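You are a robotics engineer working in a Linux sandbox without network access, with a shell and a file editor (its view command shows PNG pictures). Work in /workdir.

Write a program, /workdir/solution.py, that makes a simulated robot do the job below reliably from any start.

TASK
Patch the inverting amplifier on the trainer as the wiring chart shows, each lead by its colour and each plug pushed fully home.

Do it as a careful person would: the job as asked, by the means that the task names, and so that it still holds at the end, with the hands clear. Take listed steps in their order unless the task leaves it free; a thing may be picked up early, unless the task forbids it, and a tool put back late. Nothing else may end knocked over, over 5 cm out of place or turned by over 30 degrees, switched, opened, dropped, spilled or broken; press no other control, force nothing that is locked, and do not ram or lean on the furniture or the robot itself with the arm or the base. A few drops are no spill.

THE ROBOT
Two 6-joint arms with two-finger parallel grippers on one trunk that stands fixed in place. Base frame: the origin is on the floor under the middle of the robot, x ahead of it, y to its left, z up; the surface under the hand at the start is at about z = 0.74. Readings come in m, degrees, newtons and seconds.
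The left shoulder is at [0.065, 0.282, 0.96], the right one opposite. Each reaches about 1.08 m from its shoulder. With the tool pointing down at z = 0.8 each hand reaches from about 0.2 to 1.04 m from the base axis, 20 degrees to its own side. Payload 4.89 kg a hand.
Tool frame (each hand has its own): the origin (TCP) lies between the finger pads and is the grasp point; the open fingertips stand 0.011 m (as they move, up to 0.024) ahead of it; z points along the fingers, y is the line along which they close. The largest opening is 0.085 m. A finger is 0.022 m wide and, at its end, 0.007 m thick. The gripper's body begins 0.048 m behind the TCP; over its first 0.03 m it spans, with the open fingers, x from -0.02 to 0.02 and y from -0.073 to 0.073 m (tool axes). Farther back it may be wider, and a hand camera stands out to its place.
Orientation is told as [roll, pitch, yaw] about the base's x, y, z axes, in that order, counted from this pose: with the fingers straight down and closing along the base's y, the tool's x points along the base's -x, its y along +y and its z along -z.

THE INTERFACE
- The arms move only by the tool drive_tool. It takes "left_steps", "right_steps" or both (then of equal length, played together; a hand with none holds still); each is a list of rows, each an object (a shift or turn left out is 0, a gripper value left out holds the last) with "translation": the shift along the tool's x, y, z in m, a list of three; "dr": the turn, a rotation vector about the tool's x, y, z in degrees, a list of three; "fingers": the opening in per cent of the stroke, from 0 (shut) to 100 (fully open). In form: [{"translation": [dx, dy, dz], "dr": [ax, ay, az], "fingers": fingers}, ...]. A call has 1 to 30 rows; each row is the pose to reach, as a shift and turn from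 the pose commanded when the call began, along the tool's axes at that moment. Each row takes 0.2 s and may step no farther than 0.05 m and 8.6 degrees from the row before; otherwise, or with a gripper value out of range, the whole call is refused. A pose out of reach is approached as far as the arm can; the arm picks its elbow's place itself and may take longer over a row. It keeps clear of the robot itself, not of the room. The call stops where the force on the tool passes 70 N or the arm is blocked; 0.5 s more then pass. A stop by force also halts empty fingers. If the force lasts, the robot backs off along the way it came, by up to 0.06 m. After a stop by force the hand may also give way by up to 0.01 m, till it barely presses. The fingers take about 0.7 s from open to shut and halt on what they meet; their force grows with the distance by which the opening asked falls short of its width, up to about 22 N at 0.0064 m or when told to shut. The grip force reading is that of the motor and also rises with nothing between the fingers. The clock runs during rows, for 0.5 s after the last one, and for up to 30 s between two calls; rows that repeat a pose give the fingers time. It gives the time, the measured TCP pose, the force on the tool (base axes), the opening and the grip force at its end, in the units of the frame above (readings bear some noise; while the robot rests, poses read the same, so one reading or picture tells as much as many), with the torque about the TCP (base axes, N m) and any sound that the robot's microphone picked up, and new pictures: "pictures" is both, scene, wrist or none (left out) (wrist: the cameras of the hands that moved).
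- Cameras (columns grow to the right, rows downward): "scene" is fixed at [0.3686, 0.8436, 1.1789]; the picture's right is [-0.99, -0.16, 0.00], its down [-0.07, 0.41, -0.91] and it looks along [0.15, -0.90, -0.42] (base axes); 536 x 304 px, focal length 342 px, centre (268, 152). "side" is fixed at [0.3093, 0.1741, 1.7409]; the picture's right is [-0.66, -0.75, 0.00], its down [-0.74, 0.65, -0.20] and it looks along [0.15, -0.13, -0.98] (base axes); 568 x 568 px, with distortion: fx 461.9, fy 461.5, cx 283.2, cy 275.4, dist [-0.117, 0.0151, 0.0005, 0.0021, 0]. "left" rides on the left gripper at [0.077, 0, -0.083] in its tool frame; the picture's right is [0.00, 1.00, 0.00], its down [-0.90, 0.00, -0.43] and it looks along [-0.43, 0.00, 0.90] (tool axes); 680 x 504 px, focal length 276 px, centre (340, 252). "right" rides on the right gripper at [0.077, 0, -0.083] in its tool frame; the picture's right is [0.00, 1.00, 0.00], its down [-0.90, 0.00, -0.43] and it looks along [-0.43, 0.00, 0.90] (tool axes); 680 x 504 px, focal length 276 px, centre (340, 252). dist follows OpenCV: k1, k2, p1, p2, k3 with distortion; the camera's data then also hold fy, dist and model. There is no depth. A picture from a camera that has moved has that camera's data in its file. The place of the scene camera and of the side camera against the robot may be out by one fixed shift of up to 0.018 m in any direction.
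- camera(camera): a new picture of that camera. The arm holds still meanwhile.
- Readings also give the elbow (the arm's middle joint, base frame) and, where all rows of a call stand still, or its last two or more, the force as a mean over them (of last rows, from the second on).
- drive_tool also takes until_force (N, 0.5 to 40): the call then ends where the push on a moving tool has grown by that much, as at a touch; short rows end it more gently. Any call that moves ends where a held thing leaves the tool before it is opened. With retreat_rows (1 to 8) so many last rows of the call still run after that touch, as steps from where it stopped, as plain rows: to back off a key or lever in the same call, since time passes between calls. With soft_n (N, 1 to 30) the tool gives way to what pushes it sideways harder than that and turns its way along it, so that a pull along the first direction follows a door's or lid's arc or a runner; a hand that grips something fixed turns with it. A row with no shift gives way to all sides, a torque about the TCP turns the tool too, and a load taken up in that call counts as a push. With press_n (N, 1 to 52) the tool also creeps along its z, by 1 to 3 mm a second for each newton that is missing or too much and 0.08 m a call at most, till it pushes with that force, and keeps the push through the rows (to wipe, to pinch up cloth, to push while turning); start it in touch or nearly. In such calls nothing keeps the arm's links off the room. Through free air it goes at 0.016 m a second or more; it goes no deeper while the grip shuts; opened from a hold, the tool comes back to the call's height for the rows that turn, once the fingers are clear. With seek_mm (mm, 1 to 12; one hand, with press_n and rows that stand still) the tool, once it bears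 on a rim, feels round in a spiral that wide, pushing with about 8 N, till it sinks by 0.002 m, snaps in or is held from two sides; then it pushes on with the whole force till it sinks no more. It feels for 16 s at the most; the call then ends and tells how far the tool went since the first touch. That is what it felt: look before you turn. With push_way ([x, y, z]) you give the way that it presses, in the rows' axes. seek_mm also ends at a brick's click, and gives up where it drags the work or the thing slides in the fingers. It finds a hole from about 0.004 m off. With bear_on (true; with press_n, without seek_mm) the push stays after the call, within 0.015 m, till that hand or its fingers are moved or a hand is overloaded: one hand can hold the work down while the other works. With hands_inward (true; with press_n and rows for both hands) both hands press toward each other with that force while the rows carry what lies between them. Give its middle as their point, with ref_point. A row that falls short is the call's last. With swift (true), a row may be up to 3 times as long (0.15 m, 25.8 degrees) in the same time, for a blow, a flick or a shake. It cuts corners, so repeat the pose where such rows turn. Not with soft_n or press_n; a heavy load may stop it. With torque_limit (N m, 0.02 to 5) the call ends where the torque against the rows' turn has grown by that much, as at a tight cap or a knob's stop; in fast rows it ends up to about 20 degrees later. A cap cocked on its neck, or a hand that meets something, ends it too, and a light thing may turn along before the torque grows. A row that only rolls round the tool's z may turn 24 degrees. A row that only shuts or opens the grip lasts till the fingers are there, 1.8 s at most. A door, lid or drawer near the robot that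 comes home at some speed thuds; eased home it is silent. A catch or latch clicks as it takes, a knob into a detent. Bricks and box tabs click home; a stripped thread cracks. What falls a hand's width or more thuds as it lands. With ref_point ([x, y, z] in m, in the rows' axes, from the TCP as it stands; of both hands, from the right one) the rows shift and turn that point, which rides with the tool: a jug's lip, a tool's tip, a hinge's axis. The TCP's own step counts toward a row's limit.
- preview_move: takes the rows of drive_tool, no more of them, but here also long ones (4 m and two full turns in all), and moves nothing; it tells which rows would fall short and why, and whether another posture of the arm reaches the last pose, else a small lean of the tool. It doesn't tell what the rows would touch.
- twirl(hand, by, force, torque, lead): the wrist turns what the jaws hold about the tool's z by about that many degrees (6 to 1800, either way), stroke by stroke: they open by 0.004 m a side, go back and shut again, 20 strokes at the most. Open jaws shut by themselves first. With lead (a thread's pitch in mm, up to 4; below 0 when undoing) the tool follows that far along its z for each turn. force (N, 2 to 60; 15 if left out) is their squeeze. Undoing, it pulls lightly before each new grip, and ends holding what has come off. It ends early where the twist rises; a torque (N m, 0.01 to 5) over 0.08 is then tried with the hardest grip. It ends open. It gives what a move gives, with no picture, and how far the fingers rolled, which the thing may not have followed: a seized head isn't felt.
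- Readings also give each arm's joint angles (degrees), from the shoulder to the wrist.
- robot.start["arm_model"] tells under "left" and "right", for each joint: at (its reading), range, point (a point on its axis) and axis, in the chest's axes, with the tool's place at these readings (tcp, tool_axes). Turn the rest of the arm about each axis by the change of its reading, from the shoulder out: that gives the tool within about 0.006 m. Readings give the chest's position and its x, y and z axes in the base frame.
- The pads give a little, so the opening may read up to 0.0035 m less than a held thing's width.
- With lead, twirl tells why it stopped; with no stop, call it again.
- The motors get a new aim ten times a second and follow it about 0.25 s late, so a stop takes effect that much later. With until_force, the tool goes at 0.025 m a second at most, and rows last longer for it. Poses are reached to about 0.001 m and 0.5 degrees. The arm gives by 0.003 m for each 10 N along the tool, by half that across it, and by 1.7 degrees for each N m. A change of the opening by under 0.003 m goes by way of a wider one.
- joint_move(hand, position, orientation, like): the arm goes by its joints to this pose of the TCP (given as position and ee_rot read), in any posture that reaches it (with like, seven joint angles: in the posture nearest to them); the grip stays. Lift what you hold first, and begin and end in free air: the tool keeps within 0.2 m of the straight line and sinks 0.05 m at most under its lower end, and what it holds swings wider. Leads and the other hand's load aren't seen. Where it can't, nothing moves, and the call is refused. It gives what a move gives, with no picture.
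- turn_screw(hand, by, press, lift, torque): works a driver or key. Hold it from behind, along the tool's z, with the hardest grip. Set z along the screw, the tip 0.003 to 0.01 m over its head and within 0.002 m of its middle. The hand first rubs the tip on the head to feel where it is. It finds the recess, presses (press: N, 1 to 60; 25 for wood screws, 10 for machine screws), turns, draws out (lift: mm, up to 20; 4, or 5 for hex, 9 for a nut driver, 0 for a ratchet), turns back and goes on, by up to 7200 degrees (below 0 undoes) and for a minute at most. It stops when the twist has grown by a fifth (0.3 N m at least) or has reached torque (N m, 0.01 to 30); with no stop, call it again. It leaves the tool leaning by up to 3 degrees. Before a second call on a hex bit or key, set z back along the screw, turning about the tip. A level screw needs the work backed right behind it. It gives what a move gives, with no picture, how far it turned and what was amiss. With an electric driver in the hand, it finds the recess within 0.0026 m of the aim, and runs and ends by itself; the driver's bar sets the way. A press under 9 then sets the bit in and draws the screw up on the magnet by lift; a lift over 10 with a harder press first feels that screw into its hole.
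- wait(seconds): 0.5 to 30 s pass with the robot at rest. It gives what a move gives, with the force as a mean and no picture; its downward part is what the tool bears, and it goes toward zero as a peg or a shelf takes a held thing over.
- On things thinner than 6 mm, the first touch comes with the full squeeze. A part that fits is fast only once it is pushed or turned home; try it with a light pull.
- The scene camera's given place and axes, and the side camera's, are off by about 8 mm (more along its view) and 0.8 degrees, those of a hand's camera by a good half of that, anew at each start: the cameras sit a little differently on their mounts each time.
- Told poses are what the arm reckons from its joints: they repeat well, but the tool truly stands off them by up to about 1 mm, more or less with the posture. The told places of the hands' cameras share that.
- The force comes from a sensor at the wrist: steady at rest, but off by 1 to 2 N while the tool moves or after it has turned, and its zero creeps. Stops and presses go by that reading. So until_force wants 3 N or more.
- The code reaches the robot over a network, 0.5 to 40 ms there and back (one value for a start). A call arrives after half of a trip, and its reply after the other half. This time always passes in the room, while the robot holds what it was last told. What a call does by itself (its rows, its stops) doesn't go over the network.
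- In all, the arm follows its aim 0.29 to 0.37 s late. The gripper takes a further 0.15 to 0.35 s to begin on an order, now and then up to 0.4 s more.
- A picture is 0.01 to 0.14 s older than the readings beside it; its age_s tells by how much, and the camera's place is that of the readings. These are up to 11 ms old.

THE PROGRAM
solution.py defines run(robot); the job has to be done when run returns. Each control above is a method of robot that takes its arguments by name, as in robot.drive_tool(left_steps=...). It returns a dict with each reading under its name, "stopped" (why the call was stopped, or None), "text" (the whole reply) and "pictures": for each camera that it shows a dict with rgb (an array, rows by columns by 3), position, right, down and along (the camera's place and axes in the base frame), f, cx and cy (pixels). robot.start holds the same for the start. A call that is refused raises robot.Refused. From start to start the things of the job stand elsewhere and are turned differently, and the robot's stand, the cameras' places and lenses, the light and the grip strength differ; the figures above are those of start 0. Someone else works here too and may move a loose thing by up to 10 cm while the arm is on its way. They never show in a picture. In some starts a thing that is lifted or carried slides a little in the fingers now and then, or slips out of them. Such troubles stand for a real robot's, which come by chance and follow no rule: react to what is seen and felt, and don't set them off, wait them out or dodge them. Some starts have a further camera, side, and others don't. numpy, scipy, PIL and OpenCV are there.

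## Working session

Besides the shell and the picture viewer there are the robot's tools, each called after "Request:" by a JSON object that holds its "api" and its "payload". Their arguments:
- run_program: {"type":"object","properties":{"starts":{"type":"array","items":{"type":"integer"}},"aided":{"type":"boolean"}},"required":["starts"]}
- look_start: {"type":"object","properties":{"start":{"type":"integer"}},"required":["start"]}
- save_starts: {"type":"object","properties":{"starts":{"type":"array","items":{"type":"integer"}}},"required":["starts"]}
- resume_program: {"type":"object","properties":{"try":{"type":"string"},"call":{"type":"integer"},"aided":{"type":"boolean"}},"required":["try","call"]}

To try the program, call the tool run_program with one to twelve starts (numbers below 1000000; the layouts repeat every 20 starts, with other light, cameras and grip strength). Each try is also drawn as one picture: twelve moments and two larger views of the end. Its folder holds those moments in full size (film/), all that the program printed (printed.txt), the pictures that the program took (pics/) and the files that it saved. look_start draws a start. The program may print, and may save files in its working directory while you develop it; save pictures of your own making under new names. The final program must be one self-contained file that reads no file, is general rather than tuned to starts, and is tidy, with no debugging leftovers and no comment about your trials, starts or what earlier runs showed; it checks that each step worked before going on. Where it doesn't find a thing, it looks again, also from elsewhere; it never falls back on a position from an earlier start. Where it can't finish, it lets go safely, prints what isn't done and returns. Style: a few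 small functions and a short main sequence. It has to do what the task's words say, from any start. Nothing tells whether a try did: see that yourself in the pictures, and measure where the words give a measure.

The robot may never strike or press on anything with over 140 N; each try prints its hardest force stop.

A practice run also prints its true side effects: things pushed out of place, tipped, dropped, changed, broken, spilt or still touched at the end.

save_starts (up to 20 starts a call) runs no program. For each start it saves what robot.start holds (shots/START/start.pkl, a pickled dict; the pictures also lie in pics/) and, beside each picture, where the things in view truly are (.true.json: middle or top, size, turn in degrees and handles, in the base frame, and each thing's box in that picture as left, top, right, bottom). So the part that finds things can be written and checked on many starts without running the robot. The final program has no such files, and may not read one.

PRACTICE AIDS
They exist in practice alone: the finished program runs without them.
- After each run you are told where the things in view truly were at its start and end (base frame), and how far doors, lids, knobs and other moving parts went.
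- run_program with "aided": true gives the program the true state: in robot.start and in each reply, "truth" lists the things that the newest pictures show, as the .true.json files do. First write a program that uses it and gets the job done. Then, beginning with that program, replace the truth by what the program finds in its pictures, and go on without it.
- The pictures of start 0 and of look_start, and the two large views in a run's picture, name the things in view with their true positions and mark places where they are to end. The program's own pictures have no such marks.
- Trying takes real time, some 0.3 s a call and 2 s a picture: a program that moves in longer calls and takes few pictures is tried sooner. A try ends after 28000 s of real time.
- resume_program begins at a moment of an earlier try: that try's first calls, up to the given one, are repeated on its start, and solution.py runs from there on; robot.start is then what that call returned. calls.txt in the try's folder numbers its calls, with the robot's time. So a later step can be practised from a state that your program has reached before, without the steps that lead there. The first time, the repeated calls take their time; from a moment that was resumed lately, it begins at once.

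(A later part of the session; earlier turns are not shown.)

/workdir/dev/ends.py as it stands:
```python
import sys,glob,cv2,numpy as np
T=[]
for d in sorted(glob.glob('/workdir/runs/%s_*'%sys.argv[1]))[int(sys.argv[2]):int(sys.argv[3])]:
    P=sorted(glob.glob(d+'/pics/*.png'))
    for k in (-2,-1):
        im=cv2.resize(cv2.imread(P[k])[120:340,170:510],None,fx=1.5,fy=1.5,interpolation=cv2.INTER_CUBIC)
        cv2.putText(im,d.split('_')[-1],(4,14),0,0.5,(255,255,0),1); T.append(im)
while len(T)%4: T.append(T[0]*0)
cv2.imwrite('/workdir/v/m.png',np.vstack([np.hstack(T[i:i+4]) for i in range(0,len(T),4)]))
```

View /workdir/v/m.png

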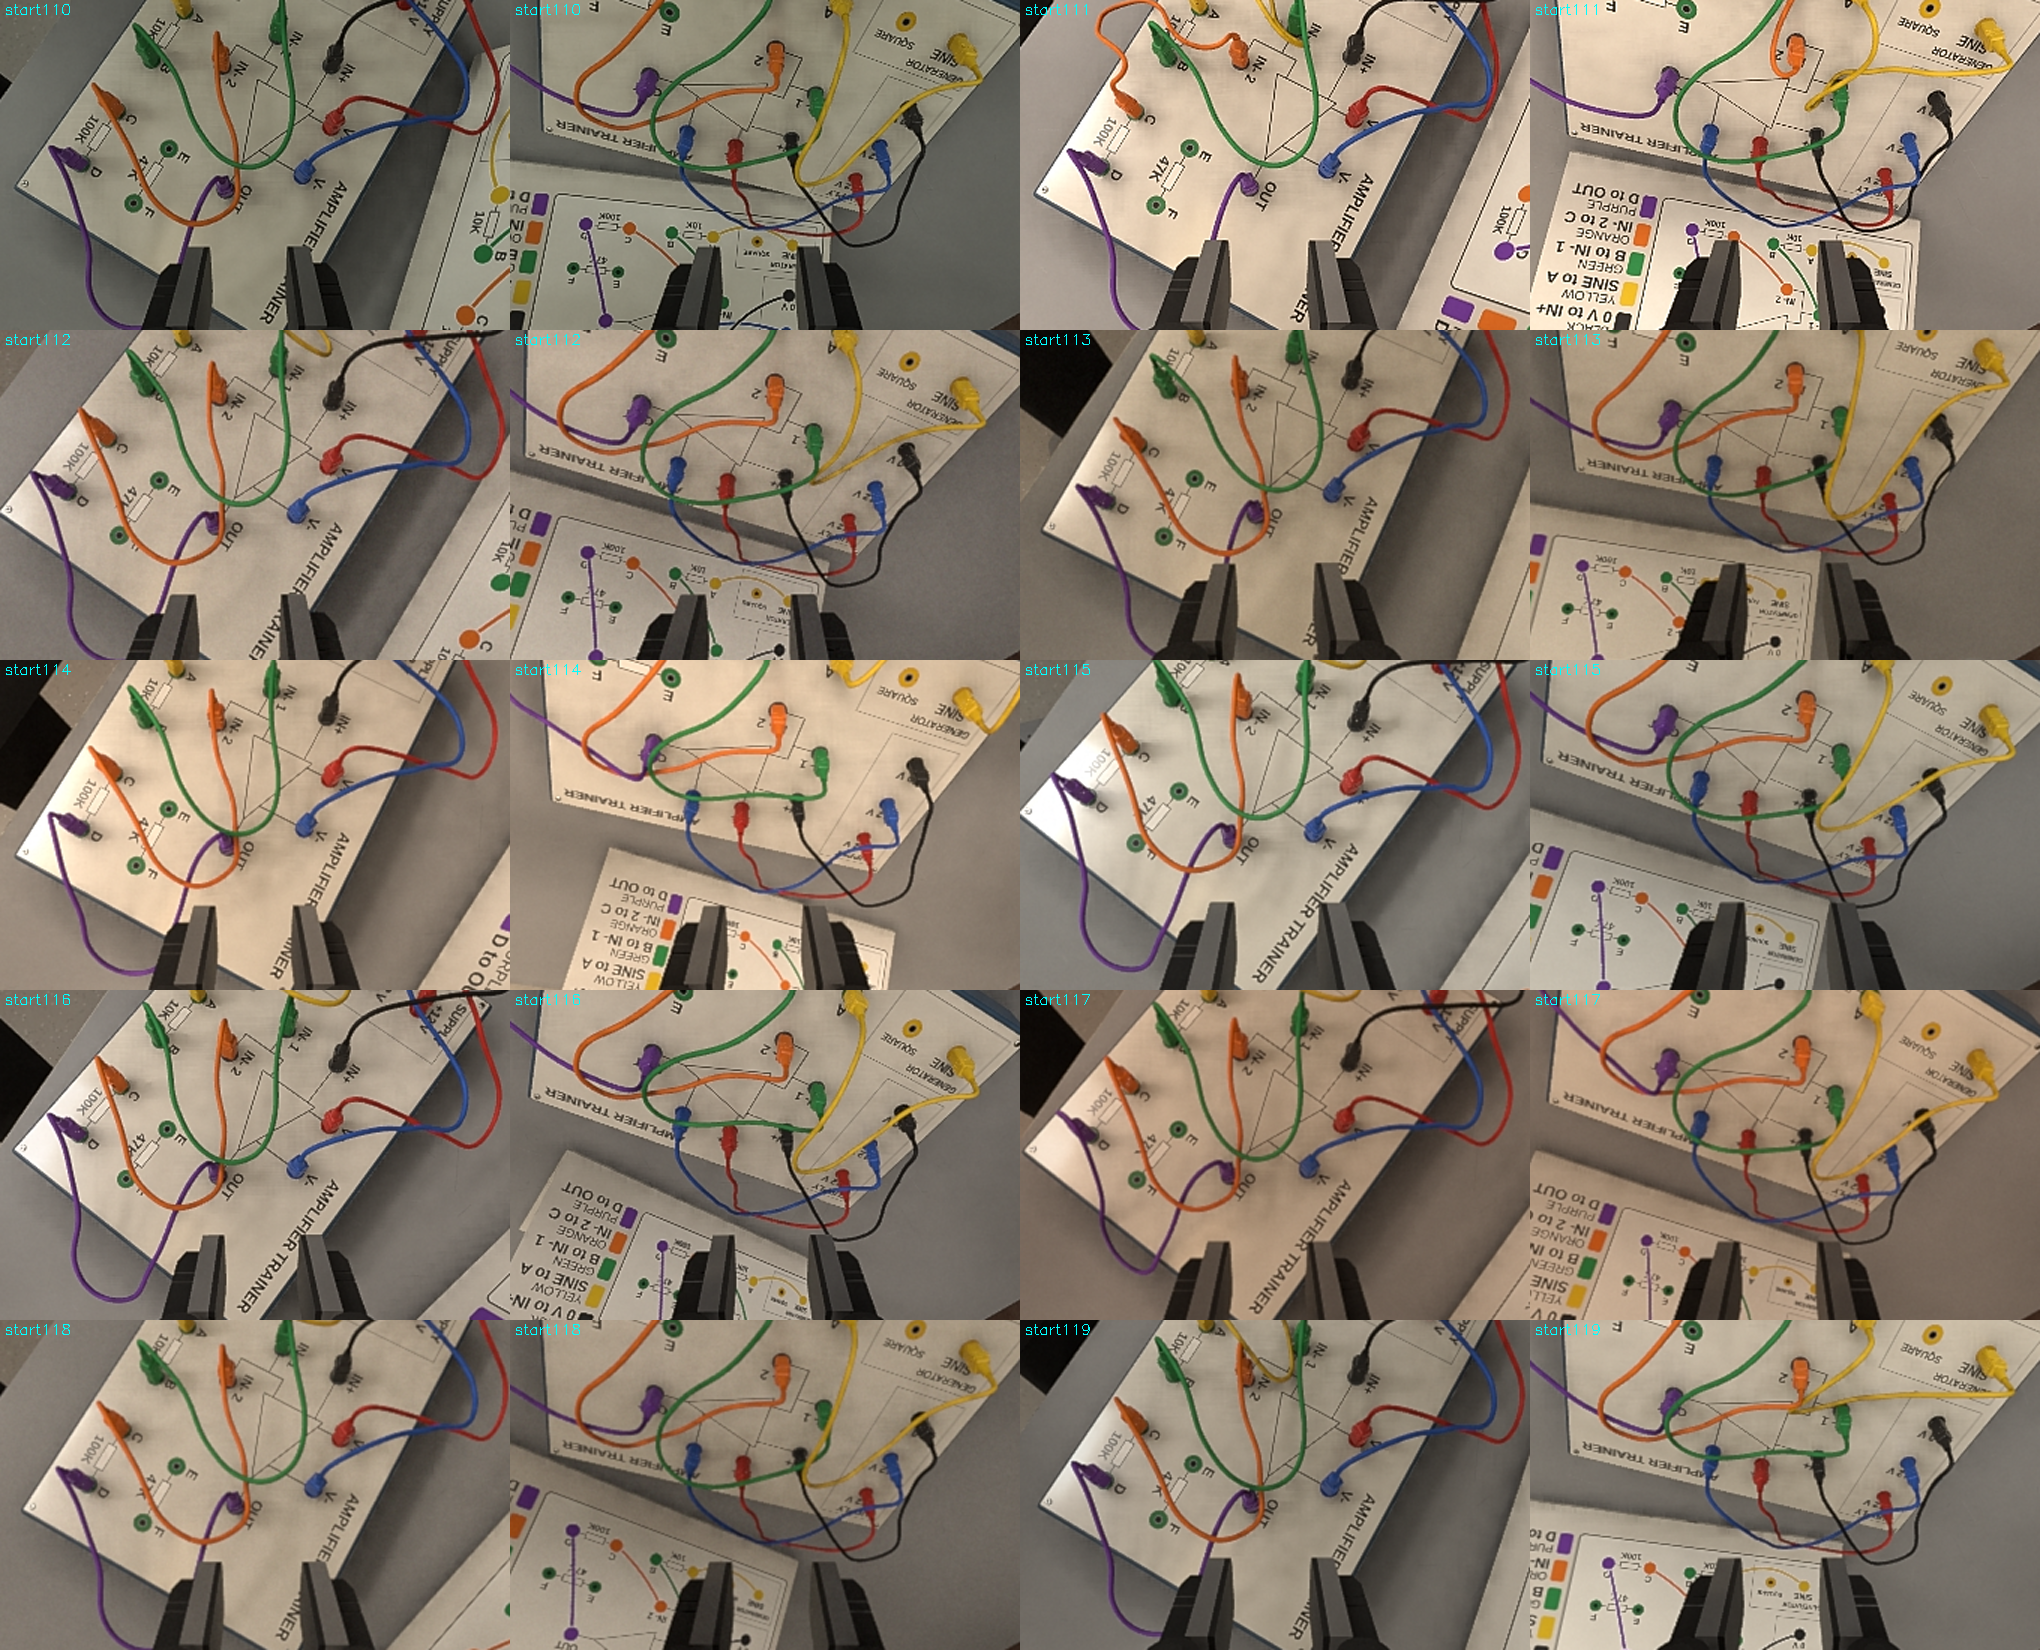

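Request:
{"api": "run_program", "payload": {"starts": [5120,7341,9062,11583,20204,33325,48846,60067,72488,91009]}}

```text
start 5120: the program ran to its end; ended at 891 s after 423 calls; force stops 0; side effects: none; picture: runs/035_start5120/film.png
truly, at the start (base frame, m): red patch lead middle [0.659, -0.286, 0.742]; red patch plug middle [0.651, -0.183, 0.745], turned 87.0 degrees; red patch plug middle [0.691, -0.188, 0.745], turned 85.0 degrees; blue patch lead middle [0.471, 0.384, 0.742]; blue patch plug middle [0.463, 0.281, 0.745], turned 107.0 degrees; blue patch plug middle [0.503, 0.286, 0.745], turned 92.0 degrees; black patch lead middle [0.564, 0.396, 0.742]; black patch plug middle [0.544, 0.295, 0.745], turned 79.0 degrees; black patch plug middle [0.584, 0.295, 0.745], turned 98.0 degrees; yellow patch lead middle [0.381, 0.401, 0.742]; yellow patch plug middle [0.385, 0.298, 0.745], turned 113.0 degrees; yellow patch plug middle [0.424, 0.308, 0.745], turned 98.0 degrees; green patch lead middle [0.536, -0.281, 0.742]; green patch plug middle [0.495, -0.187, 0.745], turned 93.0 degrees; green patch plug middle [0.534, -0.179, 0.745], turned 110.0 degrees; orange patch lead middle [0.63, 0.384, 0.742]
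truly, at the end (base frame, m): red patch lead middle [0.605, 0.121, 0.817]; red patch plug middle [0.562, 0.05, 0.8], turned 66.0 degrees; red patch plug middle [0.551, 0.174, 0.8], turned -54.0 degrees; blue patch lead middle [0.58, 0.102, 0.83]; blue patch plug middle [0.506, 0.17, 0.8], turned 141.0 degrees; blue patch plug middle [0.566, 0.005, 0.8], turned -99.0 degrees; black patch lead middle [0.542, 0.163, 0.838]; black patch plug middle [0.461, 0.166, 0.8], turned 165.0 degrees; black patch plug middle [0.533, 0.092, 0.8], turned -56.0 degrees; yellow patch lead middle [0.457, 0.103, 0.85]; yellow patch plug middle [0.399, 0.16, 0.8], turned 116.0 degrees; yellow patch plug middle [0.408, 0.061, 0.8], turned -174.0 degrees; green patch lead middle [0.494, 0.017, 0.842]; green patch plug middle [0.413, 0.011, 0.8], turned 8.0 degrees; green patch plug middle [0.483, 0.088, 0.8], turned -72.0 degrees; orange patch lead middle [0.486, -0.033, 0.835]

start 7341: the program ran to its end; ended at 895 s after 432 calls; force stops 0; side effects: none; picture: runs/035_start7341/film.png
truly, at the start (base frame, m): red patch lead middle [0.61, -0.15, 0.742]; red patch plug middle [0.638, -0.051, 0.745], turned 67.0 degrees; red patch plug middle [0.674, -0.069, 0.745], turned 65.0 degrees; blue patch lead middle [0.439, 0.466, 0.742]; blue patch plug middle [0.414, 0.366, 0.745], turned 97.0 degrees; blue patch plug middle [0.454, 0.364, 0.745], turned 82.0 degrees; black patch lead middle [0.555, 0.494, 0.742]; black patch plug middle [0.5, 0.407, 0.745], turned 59.0 degrees; black patch plug middle [0.538, 0.393, 0.745], turned 77.0 degrees; yellow patch lead middle [0.387, 0.521, 0.742]; yellow patch plug middle [0.325, 0.439, 0.745], turned 73.0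 degrees; yellow patch plug middle [0.361, 0.422, 0.745], turned 58.0 degrees; green patch lead middle [0.433, -0.204, 0.742]; green patch plug middle [0.435, -0.103, 0.745], turned 65.0 degrees; green patch plug middle [0.474, -0.109, 0.745], turned 90.0 degrees; orange patch lead middle [0.617, 0.474, 0.742]
truly, at the end (base frame, m): red patch lead middle [0.55, 0.186, 0.826]; red patch plug middle [0.49, 0.126, 0.8], turned 52.0 degrees; red patch plug middle [0.505, 0.25, 0.8], turned -67.0 degrees; blue patch lead middle [0.518, 0.173, 0.831]; blue patch plug middle [0.461, 0.255, 0.8], turned 127.0 degrees; blue patch plug middle [0.484, 0.081, 0.8], turned -113.0 degrees; black patch lead middle [0.492, 0.236, 0.847]; black patch plug middle [0.416, 0.261, 0.8], turned 113.0 degrees; black patch plug middle [0.471, 0.173, 0.8], turned -69.0 degrees; yellow patch lead middle [0.4, 0.205, 0.846]; yellow patch plug middle [0.355, 0.269, 0.8], turned 94.0 degrees; yellow patch plug middle [0.342, 0.169, 0.8], turned -107.0 degrees; green patch lead middle [0.416, 0.108, 0.838]; green patch plug middle [0.336, 0.12, 0.8], turned -5.0 degrees; green patch plug middle [0.421, 0.18, 0.8], turned -84.0 degrees; orange patch lead middle [0.398, 0.061, 0.835]

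start 9062: the program ran to its end; ended at 961 s after 446 calls; force stops 0; side effects: none; picture: runs/035_start9062/film.png
truly, at the start (base frame, m): red patch lead middle [0.555, -0.341, 0.742]; red patch plug middle [0.531, -0.241, 0.745], turned 96.0 degrees; red patch plug middle [0.571, -0.239, 0.745], turned 95.0 degrees; blue patch lead middle [0.436, 0.41, 0.742]; blue patch plug middle [0.416, 0.309, 0.745], turned 100.0 degrees; blue patch plug middle [0.456, 0.309, 0.745], turned 85.0 degrees; black patch lead middle [0.507, 0.374, 0.742]; black patch plug middle [0.496, 0.272, 0.745], turned 84.0 degrees; black patch plug middle [0.536, 0.275, 0.745], turned 103.0 degrees; yellow patch lead middle [0.287, 0.401, 0.742]; yellow patch plug middle [0.323, 0.304, 0.745], turned 138.0 degrees; yellow patch plug middle [0.357, 0.325, 0.745], turned 130.0 degrees; green patch lead middle [0.468, -0.321, 0.742]; green patch plug middle [0.441, -0.221, 0.745], turned 85.0 degrees; green patch plug middle [0.481, -0.219, 0.745], turned 101.0 degrees; orange patch lead middle [0.566, 0.407, 0.742]
truly, at the end (base frame, m): red patch lead middle [0.622, 0.092, 0.819]; red patch plug middle [0.566, 0.03, 0.8], turned 54.0 degrees; red patch plug middle [0.578, 0.154, 0.8], turned -65.0 degrees; blue patch lead middle [0.593, 0.078, 0.83]; blue patch plug middle [0.533, 0.159, 0.8], turned 130.0 degrees; blue patch plug middle [0.562, -0.015, 0.8], turned -111.0 degrees; black patch lead middle [0.567, 0.145, 0.839]; black patch plug middle [0.488, 0.163, 0.8], turned 154.0 degrees; black patch plug middle [0.545, 0.077, 0.8], turned -67.0 degrees; yellow patch lead middle [0.456, 0.087, 0.841]; yellow patch plug middle [0.426, 0.169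, 0.8], turned 24.0 degrees; yellow patch plug middle [0.417, 0.069, 0.8], turned 164.0 degrees; green patch lead middle [0.493, 0.011, 0.841]; green patch plug middle [0.412, 0.02, 0.8], turned -4.0 degrees; green patch plug middle [0.496, 0.082, 0.8], turned -83.0 degrees; orange patch lead middle [0.477, -0.037, 0.836]

start 11583: the program ran to its end; ended at 896 s after 425 calls; force stops 0; side effects: none; picture: runs/035_start11583/film.png
truly, at the start (base frame, m): red patch lead middle [0.61, -0.221, 0.742]; red patch plug middle [0.569, -0.126, 0.745], turned 106.0 degrees; red patch plug middle [0.608, -0.118, 0.745], turned 105.0 degrees; blue patch lead middle [0.375, 0.324, 0.742]; blue patch plug middle [0.3, 0.25, 0.745], turned 65.0 degrees; blue patch plug middle [0.335, 0.232, 0.745], turned 61.0 degrees; black patch lead middle [0.487, 0.452, 0.742]; black patch plug middle [0.463, 0.352, 0.745], turned 77.0 degrees; black patch plug middle [0.503, 0.35, 0.745], turned 96.0 degrees; yellow patch lead middle [0.335, 0.477, 0.742]; yellow patch plug middle [0.33, 0.374, 0.745], turned 106.0 degrees; yellow patch plug middle [0.369, 0.38, 0.745], turned 100.0 degrees; green patch lead middle [0.481, -0.226, 0.742]; green patch plug middle [0.445, -0.13, 0.745], turned 90.0 degrees; green patch plug middle [0.485, -0.124, 0.745], turned 107.0 degrees; orange patch lead middle [0.62, 0.467, 0.742]
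truly, at the end (base frame, m): red patch lead middle [0.627, 0.161, 0.816]; red patch plug middle [0.573, 0.099, 0.8], turned 54.0 degrees; red patch plug middle [0.583, 0.223, 0.8], turned -66.0 degrees; blue patch lead middle [0.598, 0.145, 0.83]; blue patch plug middle [0.539, 0.227, 0.8], turned 130.0 degrees; blue patch plug middle [0.569, 0.054, 0.8], turned -110.0 degrees; black patch lead middle [0.573, 0.213, 0.837]; black patch plug middle [0.494, 0.231, 0.8], turned 154.0 degrees; black patch plug middle [0.552, 0.146, 0.8], turned -67.0 degrees; yellow patch lead middle [0.48, 0.17, 0.844]; yellow patch plug middle [0.432, 0.236, 0.8], turned 115.0 degrees; yellow patch plug middle [0.423, 0.137, 0.8], turned 165.0 degrees; green patch lead middle [0.5, 0.078, 0.844]; green patch plug middle [0.419, 0.087, 0.8], turned -3.0 degrees; green patch plug middle [0.502, 0.15, 0.8], turned -83.0 degrees; orange patch lead middle [0.484, 0.031, 0.843]

start 20204: the program ran to its end; ended at 939 s after 467 calls; force stops 0; side effects: none; picture: runs/035_start20204/film.png
truly, at the start (base frame, m): red patch lead middle [0.573, -0.245, 0.743]; red patch plug middle [0.575, -0.147, 0.745], turned -113.0 degrees; red patch plug middle [0.611, -0.144, 0.745], turned 85.0 degrees; blue patch lead middle [0.474, 0.443, 0.742]; blue patch plug middle [0.453, 0.342, 0.745], turned 99.0 degrees; blue patch plug middle [0.492, 0.342, 0.745], turned 84.0 degrees; black patch lead middle [0.55, 0.49, 0.742]; black patch plug middle [0.549, 0.387, 0.745], turned 90.0 degrees; black patch plug middle [0.588, 0.394, 0.745], turned 109.0 degrees; yellow patch lead middle [0.393, 0.511, 0.742]; yellow patch plug middle [0.351, 0.416, 0.745], turned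 86.0 degrees; yellow patch plug middle [0.39, 0.408, 0.745], turned 71.0 degrees; green patch lead middle [0.523, -0.231, 0.744]; green patch plug middle [0.488, -0.133, 0.745], turned 83.0 degrees; green patch plug middle [0.528, -0.129, 0.745], turned -180.0 degrees; orange patch lead middle [0.699, 0.463, 0.742]
truly, at the end (base frame, m): red patch lead middle [0.596, 0.198, 0.818]; red patch plug middle [0.551, 0.128, 0.8], turned 63.0 degrees; red patch plug middle [0.543, 0.252, 0.8], turned -56.0 degrees; blue patch lead middle [0.57, 0.179, 0.83]; blue patch plug middle [0.498, 0.25, 0.8], turned 139.0 degrees; blue patch plug middle [0.553, 0.083, 0.8], turned -101.0 degrees; black patch lead middle [0.532, 0.245, 0.839]; black patch plug middle [0.453, 0.247, 0.8], turned -177.0 degrees; black patch plug middle [0.523, 0.171, 0.8], turned -57.0 degrees; yellow patch lead middle [0.446, 0.181, 0.846]; yellow patch plug middle [0.391, 0.242, 0.8], turned 103.0 degrees; yellow patch plug middle [0.397, 0.143, 0.8], turned 173.0 degrees; green patch lead middle [0.473, 0.094, 0.832]; green patch plug middle [0.4, 0.093, 0.8], turned 96.0 degrees; green patch plug middle [0.473, 0.168, 0.8], turned -164.0 degrees; orange patch lead middle [0.473, 0.048, 0.833]

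start 33325: the program ran to its end; ended at 864 s after 408 calls; force stops 0; side effects: none; picture: runs/035_start33325/film.png
truly, at the start (base frame, m): red patch lead middle [0.64, -0.324, 0.742]; red patch plug middle [0.622, -0.223, 0.745], turned 92.0 degrees; red patch plug middle [0.662, -0.224, 0.745], turned 91.0 degrees; blue patch lead middle [0.483, 0.352, 0.744]; blue patch plug middle [0.499, 0.253, 0.745], turned -165.0 degrees; blue patch plug middle [0.537, 0.261, 0.745], turned 149.0 degrees; black patch lead middle [0.609, 0.389, 0.742]; black patch plug middle [0.586, 0.288, 0.745], turned 78.0 degrees; black patch plug middle [0.626, 0.287, 0.745], turned 96.0 degrees; yellow patch lead middle [0.425, 0.369, 0.743]; yellow patch plug middle [0.391, 0.27, 0.745], turned 98.0 degrees; yellow patch plug middle [0.427, 0.27, 0.745], turned -101.0 degrees; green patch lead middle [0.583, -0.306, 0.742]; green patch plug middle [0.548, -0.209, 0.745], turned 89.0 degrees; green patch plug middle [0.587, -0.203, 0.745], turned 106.0 degrees; orange patch lead middle [0.675, 0.399, 0.742]
truly, at the end (base frame, m): red patch lead middle [0.679, 0.082, 0.818]; red patch plug middle [0.63, 0.016, 0.8], turned 59.0 degrees; red patch plug middle [0.63, 0.141, 0.8], turned -60.0 degrees; blue patch lead middle [0.652, 0.066, 0.83]; blue patch plug middle [0.585, 0.14, 0.8], turned 134.0 degrees; blue patch plug middle [0.63, -0.029, 0.8], turned -104.0 degrees; black patch lead middle [0.619, 0.131, 0.839]; black patch plug middle [0.54, 0.14, 0.8], turned 160.0 degrees; black patch plug middle [0.605, 0.06, 0.8], turned -61.0 degrees; yellow patch lead middle [0.521, 0.08, 0.825]; yellow patch plug middle [0.478, 0.14, 0.8],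 turned -60.0 degrees; yellow patch plug middle [0.478, 0.04, 0.8], turned -101.0 degrees; green patch lead middle [0.559, -0.011, 0.844]; green patch plug middle [0.478, -0.01, 0.8], turned 2.0 degrees; green patch plug middle [0.555, 0.06, 0.8], turned -77.0 degrees; orange patch lead middle [0.548, -0.059, 0.843]

start 48846: the program ran to its end; ended at 909 s after 449 calls; force stops 0; side effects: none; picture: runs/035_start48846/film.png
truly, at the start (base frame, m): red patch lead middle [0.711, -0.217, 0.742]; red patch plug middle [0.694, -0.115, 0.745], turned 92.0 degrees; red patch plug middle [0.734, -0.116, 0.745], turned 91.0 degrees; blue patch lead middle [0.511, 0.467, 0.742]; blue patch plug middle [0.495, 0.366, 0.745], turned 103.0 degrees; blue patch plug middle [0.535, 0.367, 0.745], turned 88.0 degrees; black patch lead middle [0.606, 0.445, 0.742]; black patch plug middle [0.596, 0.343, 0.745], turned 85.0 degrees; black patch plug middle [0.636, 0.347, 0.745], turned 104.0 degrees; yellow patch lead middle [0.426, 0.493, 0.742]; yellow patch plug middle [0.413, 0.391, 0.745], turned 103.0 degrees; yellow patch plug middle [0.453, 0.394, 0.745], turned 88.0 degrees; green patch lead middle [0.591, -0.227, 0.742]; green patch plug middle [0.542, -0.137, 0.745], turned 98.0 degrees; green patch plug middle [0.581, -0.125, 0.745], turned 114.0 degrees; orange patch lead middle [0.66, 0.526, 0.742]
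truly, at the end (base frame, m): red patch lead middle [0.727, 0.198, 0.817]; red patch plug middle [0.679, 0.13, 0.8], turned 61.0 degrees; red patch plug middle [0.677, 0.255, 0.8], turned -58.0 degrees; blue patch lead middle [0.7, 0.181, 0.83]; blue patch plug middle [0.632, 0.254, 0.8], turned 136.0 degrees; blue patch plug middle [0.68, 0.085, 0.8], turned -104.0 degrees; black patch lead middle [0.667, 0.245, 0.838]; black patch plug middle [0.587, 0.253, 0.8], turned 161.0 degrees; black patch plug middle [0.653, 0.175, 0.8], turned -60.0 degrees; yellow patch lead middle [0.58, 0.191, 0.844]; yellow patch plug middle [0.525, 0.252, 0.8], turned 121.0 degrees; yellow patch plug middle [0.527, 0.152, 0.8], turned 172.0 degrees; green patch lead middle [0.608, 0.102, 0.845]; green patch plug middle [0.527, 0.102, 0.8], turned 3.0 degrees; green patch plug middle [0.603, 0.174, 0.8], turned -76.0 degrees; orange patch lead middle [0.598, 0.053, 0.843]

start 60067: the program ran to its end; ended at 904 s after 426 calls; force stops 0; side effects: none; picture: runs/035_start60067/film.png
truly, at the start (base frame, m): red patch lead middle [0.649, -0.374, 0.743]; red patch plug middle [0.7, -0.287, 0.745], turned -132.0 degrees; red patch plug middle [0.723, -0.302, 0.745], turned 64.0 degrees; blue patch lead middle [0.539, 0.313, 0.742]; blue patch plug middle [0.554, 0.211, 0.745], turned 119.0 degrees; blue patch plug middle [0.591, 0.224, 0.745], turned 105.0 degrees; black patch lead middle [0.639, 0.339, 0.742]; black patch plug middle [0.641, 0.236, 0.745], turned 92.0 degrees; black patch plug middle [0.68, 0.244, 0.745], turned 110.0 degrees; yellow patch lead middle [0.432, 0.297, 0.742]; yellow patch plug middle [0.456, 0.197, 0.745], turned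 140.0 degrees; yellow patch plug middle [0.492, 0.214, 0.745], turned 126.0 degrees; green patch lead middle [0.623, -0.365, 0.744]; green patch plug middle [0.603, -0.272, 0.745], turned 110.0 degrees; green patch plug middle [0.646, -0.258, 0.745], turned 99.0 degrees; orange patch lead middle [0.761, 0.34, 0.742]
truly, at the end (base frame, m): red patch lead middle [0.754, 0.057, 0.819]; red patch plug middle [0.709, -0.014, 0.8], turned 65.0 degrees; red patch plug middle [0.7, 0.11, 0.8], turned -55.0 degrees; blue patch lead middle [0.728, 0.037, 0.831]; blue patch plug middle [0.656, 0.107, 0.8], turned 140.0 degrees; blue patch plug middle [0.712, -0.059, 0.8], turned -100.0 degrees; black patch lead middle [0.692, 0.099, 0.839]; black patch plug middle [0.611, 0.104, 0.8], turned 164.0 degrees; black patch plug middle [0.681, 0.029, 0.8], turned -57.0 degrees; yellow patch lead middle [0.607, 0.042, 0.845]; yellow patch plug middle [0.549, 0.1, 0.8], turned 125.0 degrees; yellow patch plug middle [0.556, 0.0, 0.8], turned 174.0 degrees; green patch lead middle [0.633, -0.047, 0.833]; green patch plug middle [0.559, -0.05, 0.8], turned 97.0 degrees; green patch plug middle [0.631, 0.026, 0.8], turned -164.0 degrees; orange patch lead middle [0.632, -0.094, 0.834]

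start 72488: the program ran to its end; ended at 989 s after 447 calls; force stops 0; side effects: none; picture: runs/035_start72488/film.png
truly, at the start (base frame, m): red patch lead middle [0.484, -0.273, 0.742]; red patch plug middle [0.492, -0.169, 0.745], turned 79.0 degrees; red patch plug middle [0.527, -0.182, 0.745], turned 117.0 degrees; blue patch lead middle [0.423, 0.433, 0.743]; blue patch plug middle [0.354, 0.356, 0.745], turned 31.0 degrees; blue patch plug middle [0.389, 0.336, 0.745], turned -6.0 degrees; black patch lead middle [0.471, 0.464, 0.744]; black patch plug middle [0.443, 0.366, 0.745], turned -95.0 degrees; black patch plug middle [0.478, 0.361, 0.745], turned -170.0 degrees; yellow patch lead middle [0.26, 0.471, 0.742]; yellow patch plug middle [0.264, 0.368, 0.745], turned 112.0 degrees; yellow patch plug middle [0.303, 0.377, 0.745], turned 97.0 degrees; green patch lead middle [0.411, -0.309, 0.742]; green patch plug middle [0.391, -0.197, 0.745], turned 91.0 degrees; green patch plug middle [0.432, -0.222, 0.745], turned -156.0 degrees; orange patch lead middle [0.517, 0.468, 0.742]
truly, at the end (base frame, m): red patch lead middle [0.504, 0.15, 0.821]; red patch plug middle [0.448, 0.088, 0.8], turned 55.0 degrees; red patch plug middle [0.457, 0.212, 0.8], turned -64.0 degrees; blue patch lead middle [0.473, 0.134, 0.833]; blue patch plug middle [0.412, 0.216, 0.8], turned 111.0 degrees; blue patch plug middle [0.445, 0.043, 0.8], turned -110.0 degrees; black patch lead middle [0.443, 0.211, 0.841]; black patch plug middle [0.368, 0.219, 0.8], turned -158.0 degrees; black patch plug middle [0.427, 0.134, 0.8], turned -65.0 degrees; yellow patch lead middle [0.337, 0.144, 0.824]; yellow patch plug middle [0.306,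 0.223, 0.8], turned -14.0 degrees; yellow patch plug middle [0.298, 0.124, 0.8], turned 176.0 degrees; green patch lead middle [0.374, 0.066, 0.839]; green patch plug middle [0.295, 0.074, 0.8], turned -3.0 degrees; green patch plug middle [0.377, 0.138, 0.8], turned -93.0 degrees; orange patch lead middle [0.36, 0.019, 0.836]

start 91009: the program ran to its end; ended at 883 s after 409 calls; force stops 0; side effects: none; picture: runs/035_start91009/film.png
truly, at the start (base frame, m): red patch lead middle [0.608, -0.265, 0.743]; red patch plug middle [0.633, -0.165, 0.745], turned -144.0 degrees; red patch plug middle [0.669, -0.182, 0.745], turned 96.0 degrees; blue patch lead middle [0.471, 0.433, 0.742]; blue patch plug middle [0.45, 0.333, 0.745], turned 99.0 degrees; blue patch plug middle [0.49, 0.332, 0.745], turned 84.0 degrees; black patch lead middle [0.576, 0.452, 0.742]; black patch plug middle [0.554, 0.351, 0.745], turned 78.0 degrees; black patch plug middle [0.594, 0.35, 0.745], turned 96.0 degrees; yellow patch lead middle [0.373, 0.448, 0.742]; yellow patch plug middle [0.346, 0.349, 0.745], turned 95.0 degrees; yellow patch plug middle [0.386, 0.346, 0.745], turned 80.0 degrees; green patch lead middle [0.552, -0.23, 0.743]; green patch plug middle [0.501, -0.142, 0.745], turned 163.0 degrees; green patch plug middle [0.538, -0.129, 0.745], turned -176.0 degrees; orange patch lead middle [0.651, 0.45, 0.742]
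truly, at the end (base frame, m): red patch lead middle [0.667, 0.162, 0.818]; red patch plug middle [0.612, 0.1, 0.8], turned 55.0 degrees; red patch plug middle [0.622, 0.224, 0.8], turned -65.0 degrees; blue patch lead middle [0.638, 0.148, 0.832]; blue patch plug middle [0.577, 0.228, 0.8], turned 131.0 degrees; blue patch plug middle [0.608, 0.055, 0.8], turned -110.0 degrees; black patch lead middle [0.611, 0.215, 0.839]; black patch plug middle [0.532, 0.231, 0.8], turned 155.0 degrees; black patch plug middle [0.59, 0.147, 0.8], turned -65.0 degrees; yellow patch lead middle [0.519, 0.171, 0.844]; yellow patch plug middle [0.47, 0.236, 0.8], turned 117.0 degrees; yellow patch plug middle [0.462, 0.137, 0.8], turned 166.0 degrees; green patch lead middle [0.539, 0.079, 0.846]; green patch plug middle [0.458, 0.087, 0.8], turned -2.0 degrees; green patch plug middle [0.541, 0.15, 0.8], turned -83.0 degrees; orange patch lead middle [0.524, 0.031, 0.845]
```

```bash
cd /workdir; cmp solution.py dev/final_b.py; grep -H "" runs/035_*/printed.txt; python dev/depth.py 035; python dev/ends.py 035 0 10; grep -nE "DEV|log\(|open\(|truth|pickle" solution.py; grep -n "#" solution.py | grep -v -- "-----" | cut -c1-110
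```

```text
start11583 {'D': 12.5, 'OUT': 10.25, 'C': 11.0, 'IN- 2': 9.75, 'B': 8.75, 'A': 10.75, 'V+': 8.5, 'V-': 9.25}
start20204 {'D': 12.0, 'OUT': 11.25, 'C': 10.75, 'IN- 2': 11.5, 'B': 9.0, 'A': 10.25, 'V+': 9.5, 'V-': 11.75}
start33325 {'D': 12.25, 'OUT': 10.25, 'C': 11.75, 'IN- 2': 9.75, 'B': 8.75, 'A': 10.5, 'V+': 9.25, 'V-': 9.5}
start48846 {'D': 11.75, 'OUT': 9.5, 'C': 10.5, 'IN- 2': 10.0, 'B': 8.75, 'A': 10.5, 'V+': 8.75, 'V-': 9.0}
start5120 {'D': 11.5, 'OUT': 10.25, 'C': 10.25, 'IN- 2': 10.25, 'B': 8.75, 'A': 9.5, 'V+': 9.5, 'V-': 9.75}
start60067 {'D': 12.25, 'OUT': 10.75, 'C': 11.5, 'IN- 2': 11.75, 'B': 9.0, 'A': 11.0, 'V+': 10.0, 'V-': 11.25}
start72488 {'D': 12.5, 'OUT': 11.0, 'C': 11.5, 'IN- 2': 9.5, 'B': 8.5, 'A': 10.75, 'V+': 9.75, 'V-': 8.25}
start7341 {'D': 12.75, 'OUT': 12.0, 'C': 12.5, 'IN- 2': 10.75, 'B': 9.25, 'A': 12.5, 'V+': 10.0, 'V-': 8.75}
start9062 {'D': 12.25, 'OUT': 11.25, 'C': 11.0, 'IN- 2': 9.25, 'B': 9.75, 'A': 10.25, 'V+': 8.75, 'V-': 9.0}
start91009 {'D': 12.5, 'OUT': 11.25, 'C': 11.75, 'IN- 2': 11.0, 'B': 9.5, 'A': 10.75, 'V+': 9.0, 'V-': 9.75}
22:# The trainer: sockets in mm from the middle of its face, x to its far edge and y to its left.
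36:# The chart: a leaning sheet with a drawing of the trainer's face; its box is told from the drawing's middl
42:# The leads' colours: the hue and how far it may be off, in degrees, and the saturation that counts in full
46:# A plug, measured from the middle of its body.
51:HANG = 0.27  # height of a held plug over the one that hangs from it
52:LIFT = 0.40  # height that takes a whole lead off the ground
53:CLEAR = 0.25  # height of a hand that is clear of everything on the table
54:HOVER = 0.18  # height of plugs on their way over the trainer
56:# Where the left hand looks for a lead: x and y from the trainer, heading, slant, distance, and the doubt l
67:# The hand, in its tool frame.
80:# A plug is held aslant, so that it can both be taken off the table and be stood upright.
86:# The angles at which a lying plug may be taken (below zero: from its pin's end), each with the bother that
565:    # A black plug on the table is told from its shadow by its bright pin.
1122:        # The plug has slid so far back that the fingertips may have taken the push.
```

View /workdir/v/m.png

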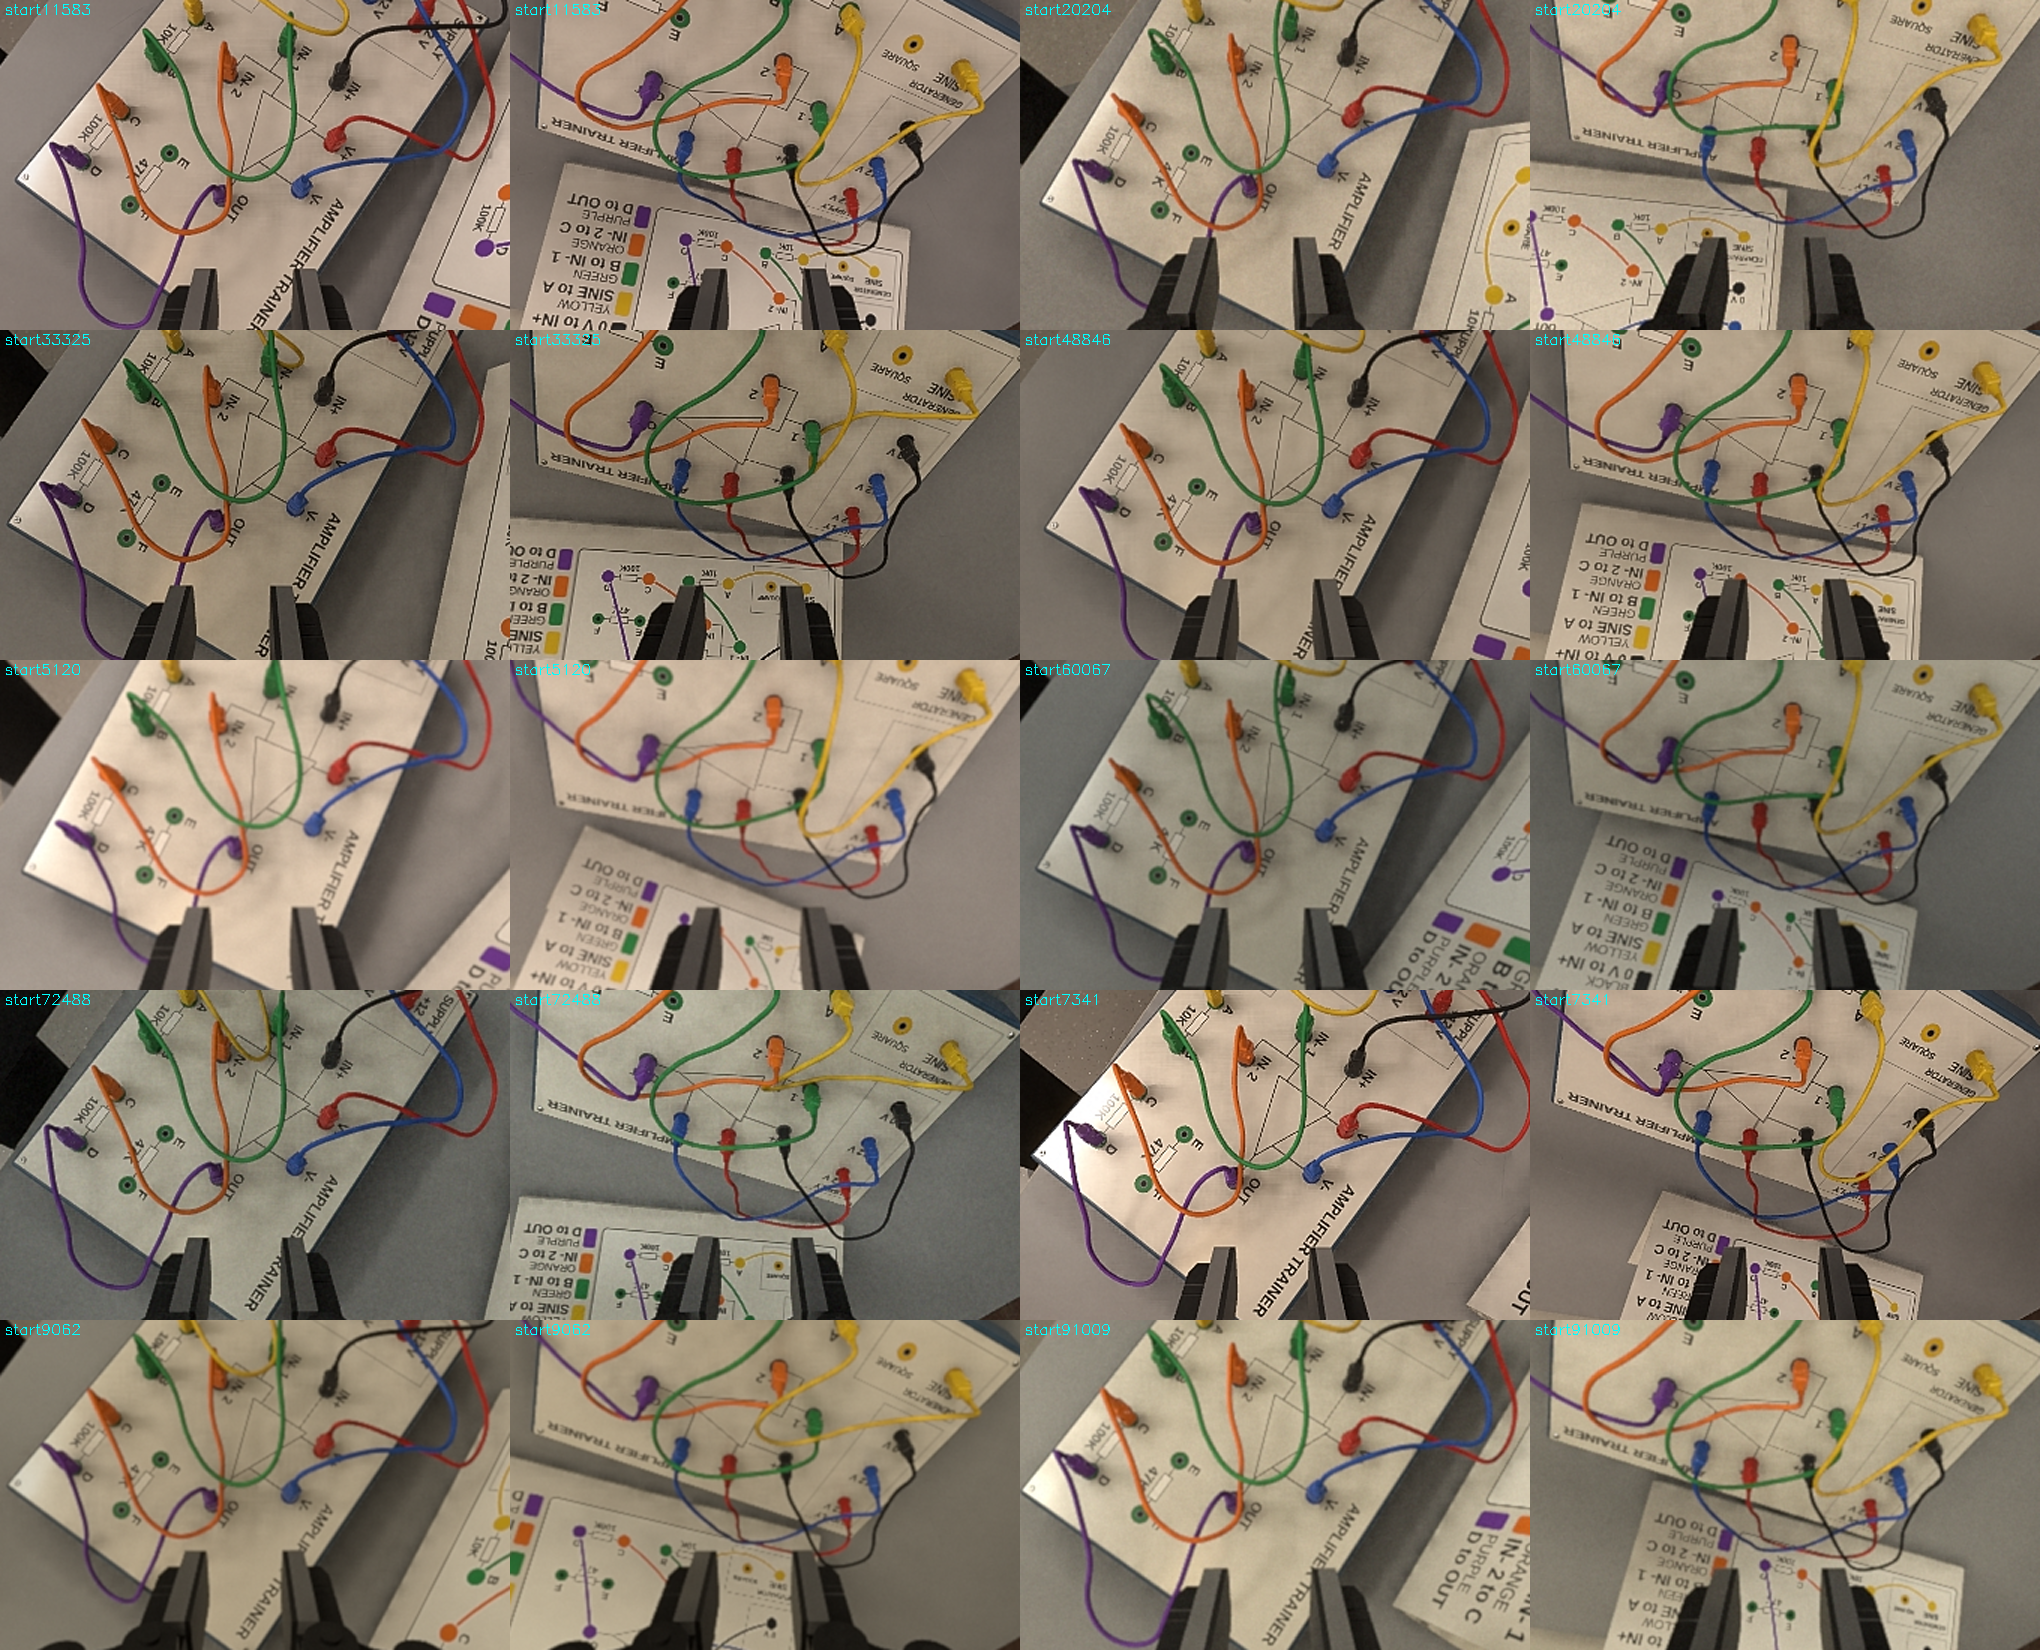

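```bash
cd /workdir && cmp solution.py dev/final_b.py && echo same && python3 -m py_compile solution.py && wc -l solution.py
```

```text
same
1286 solution.py
```

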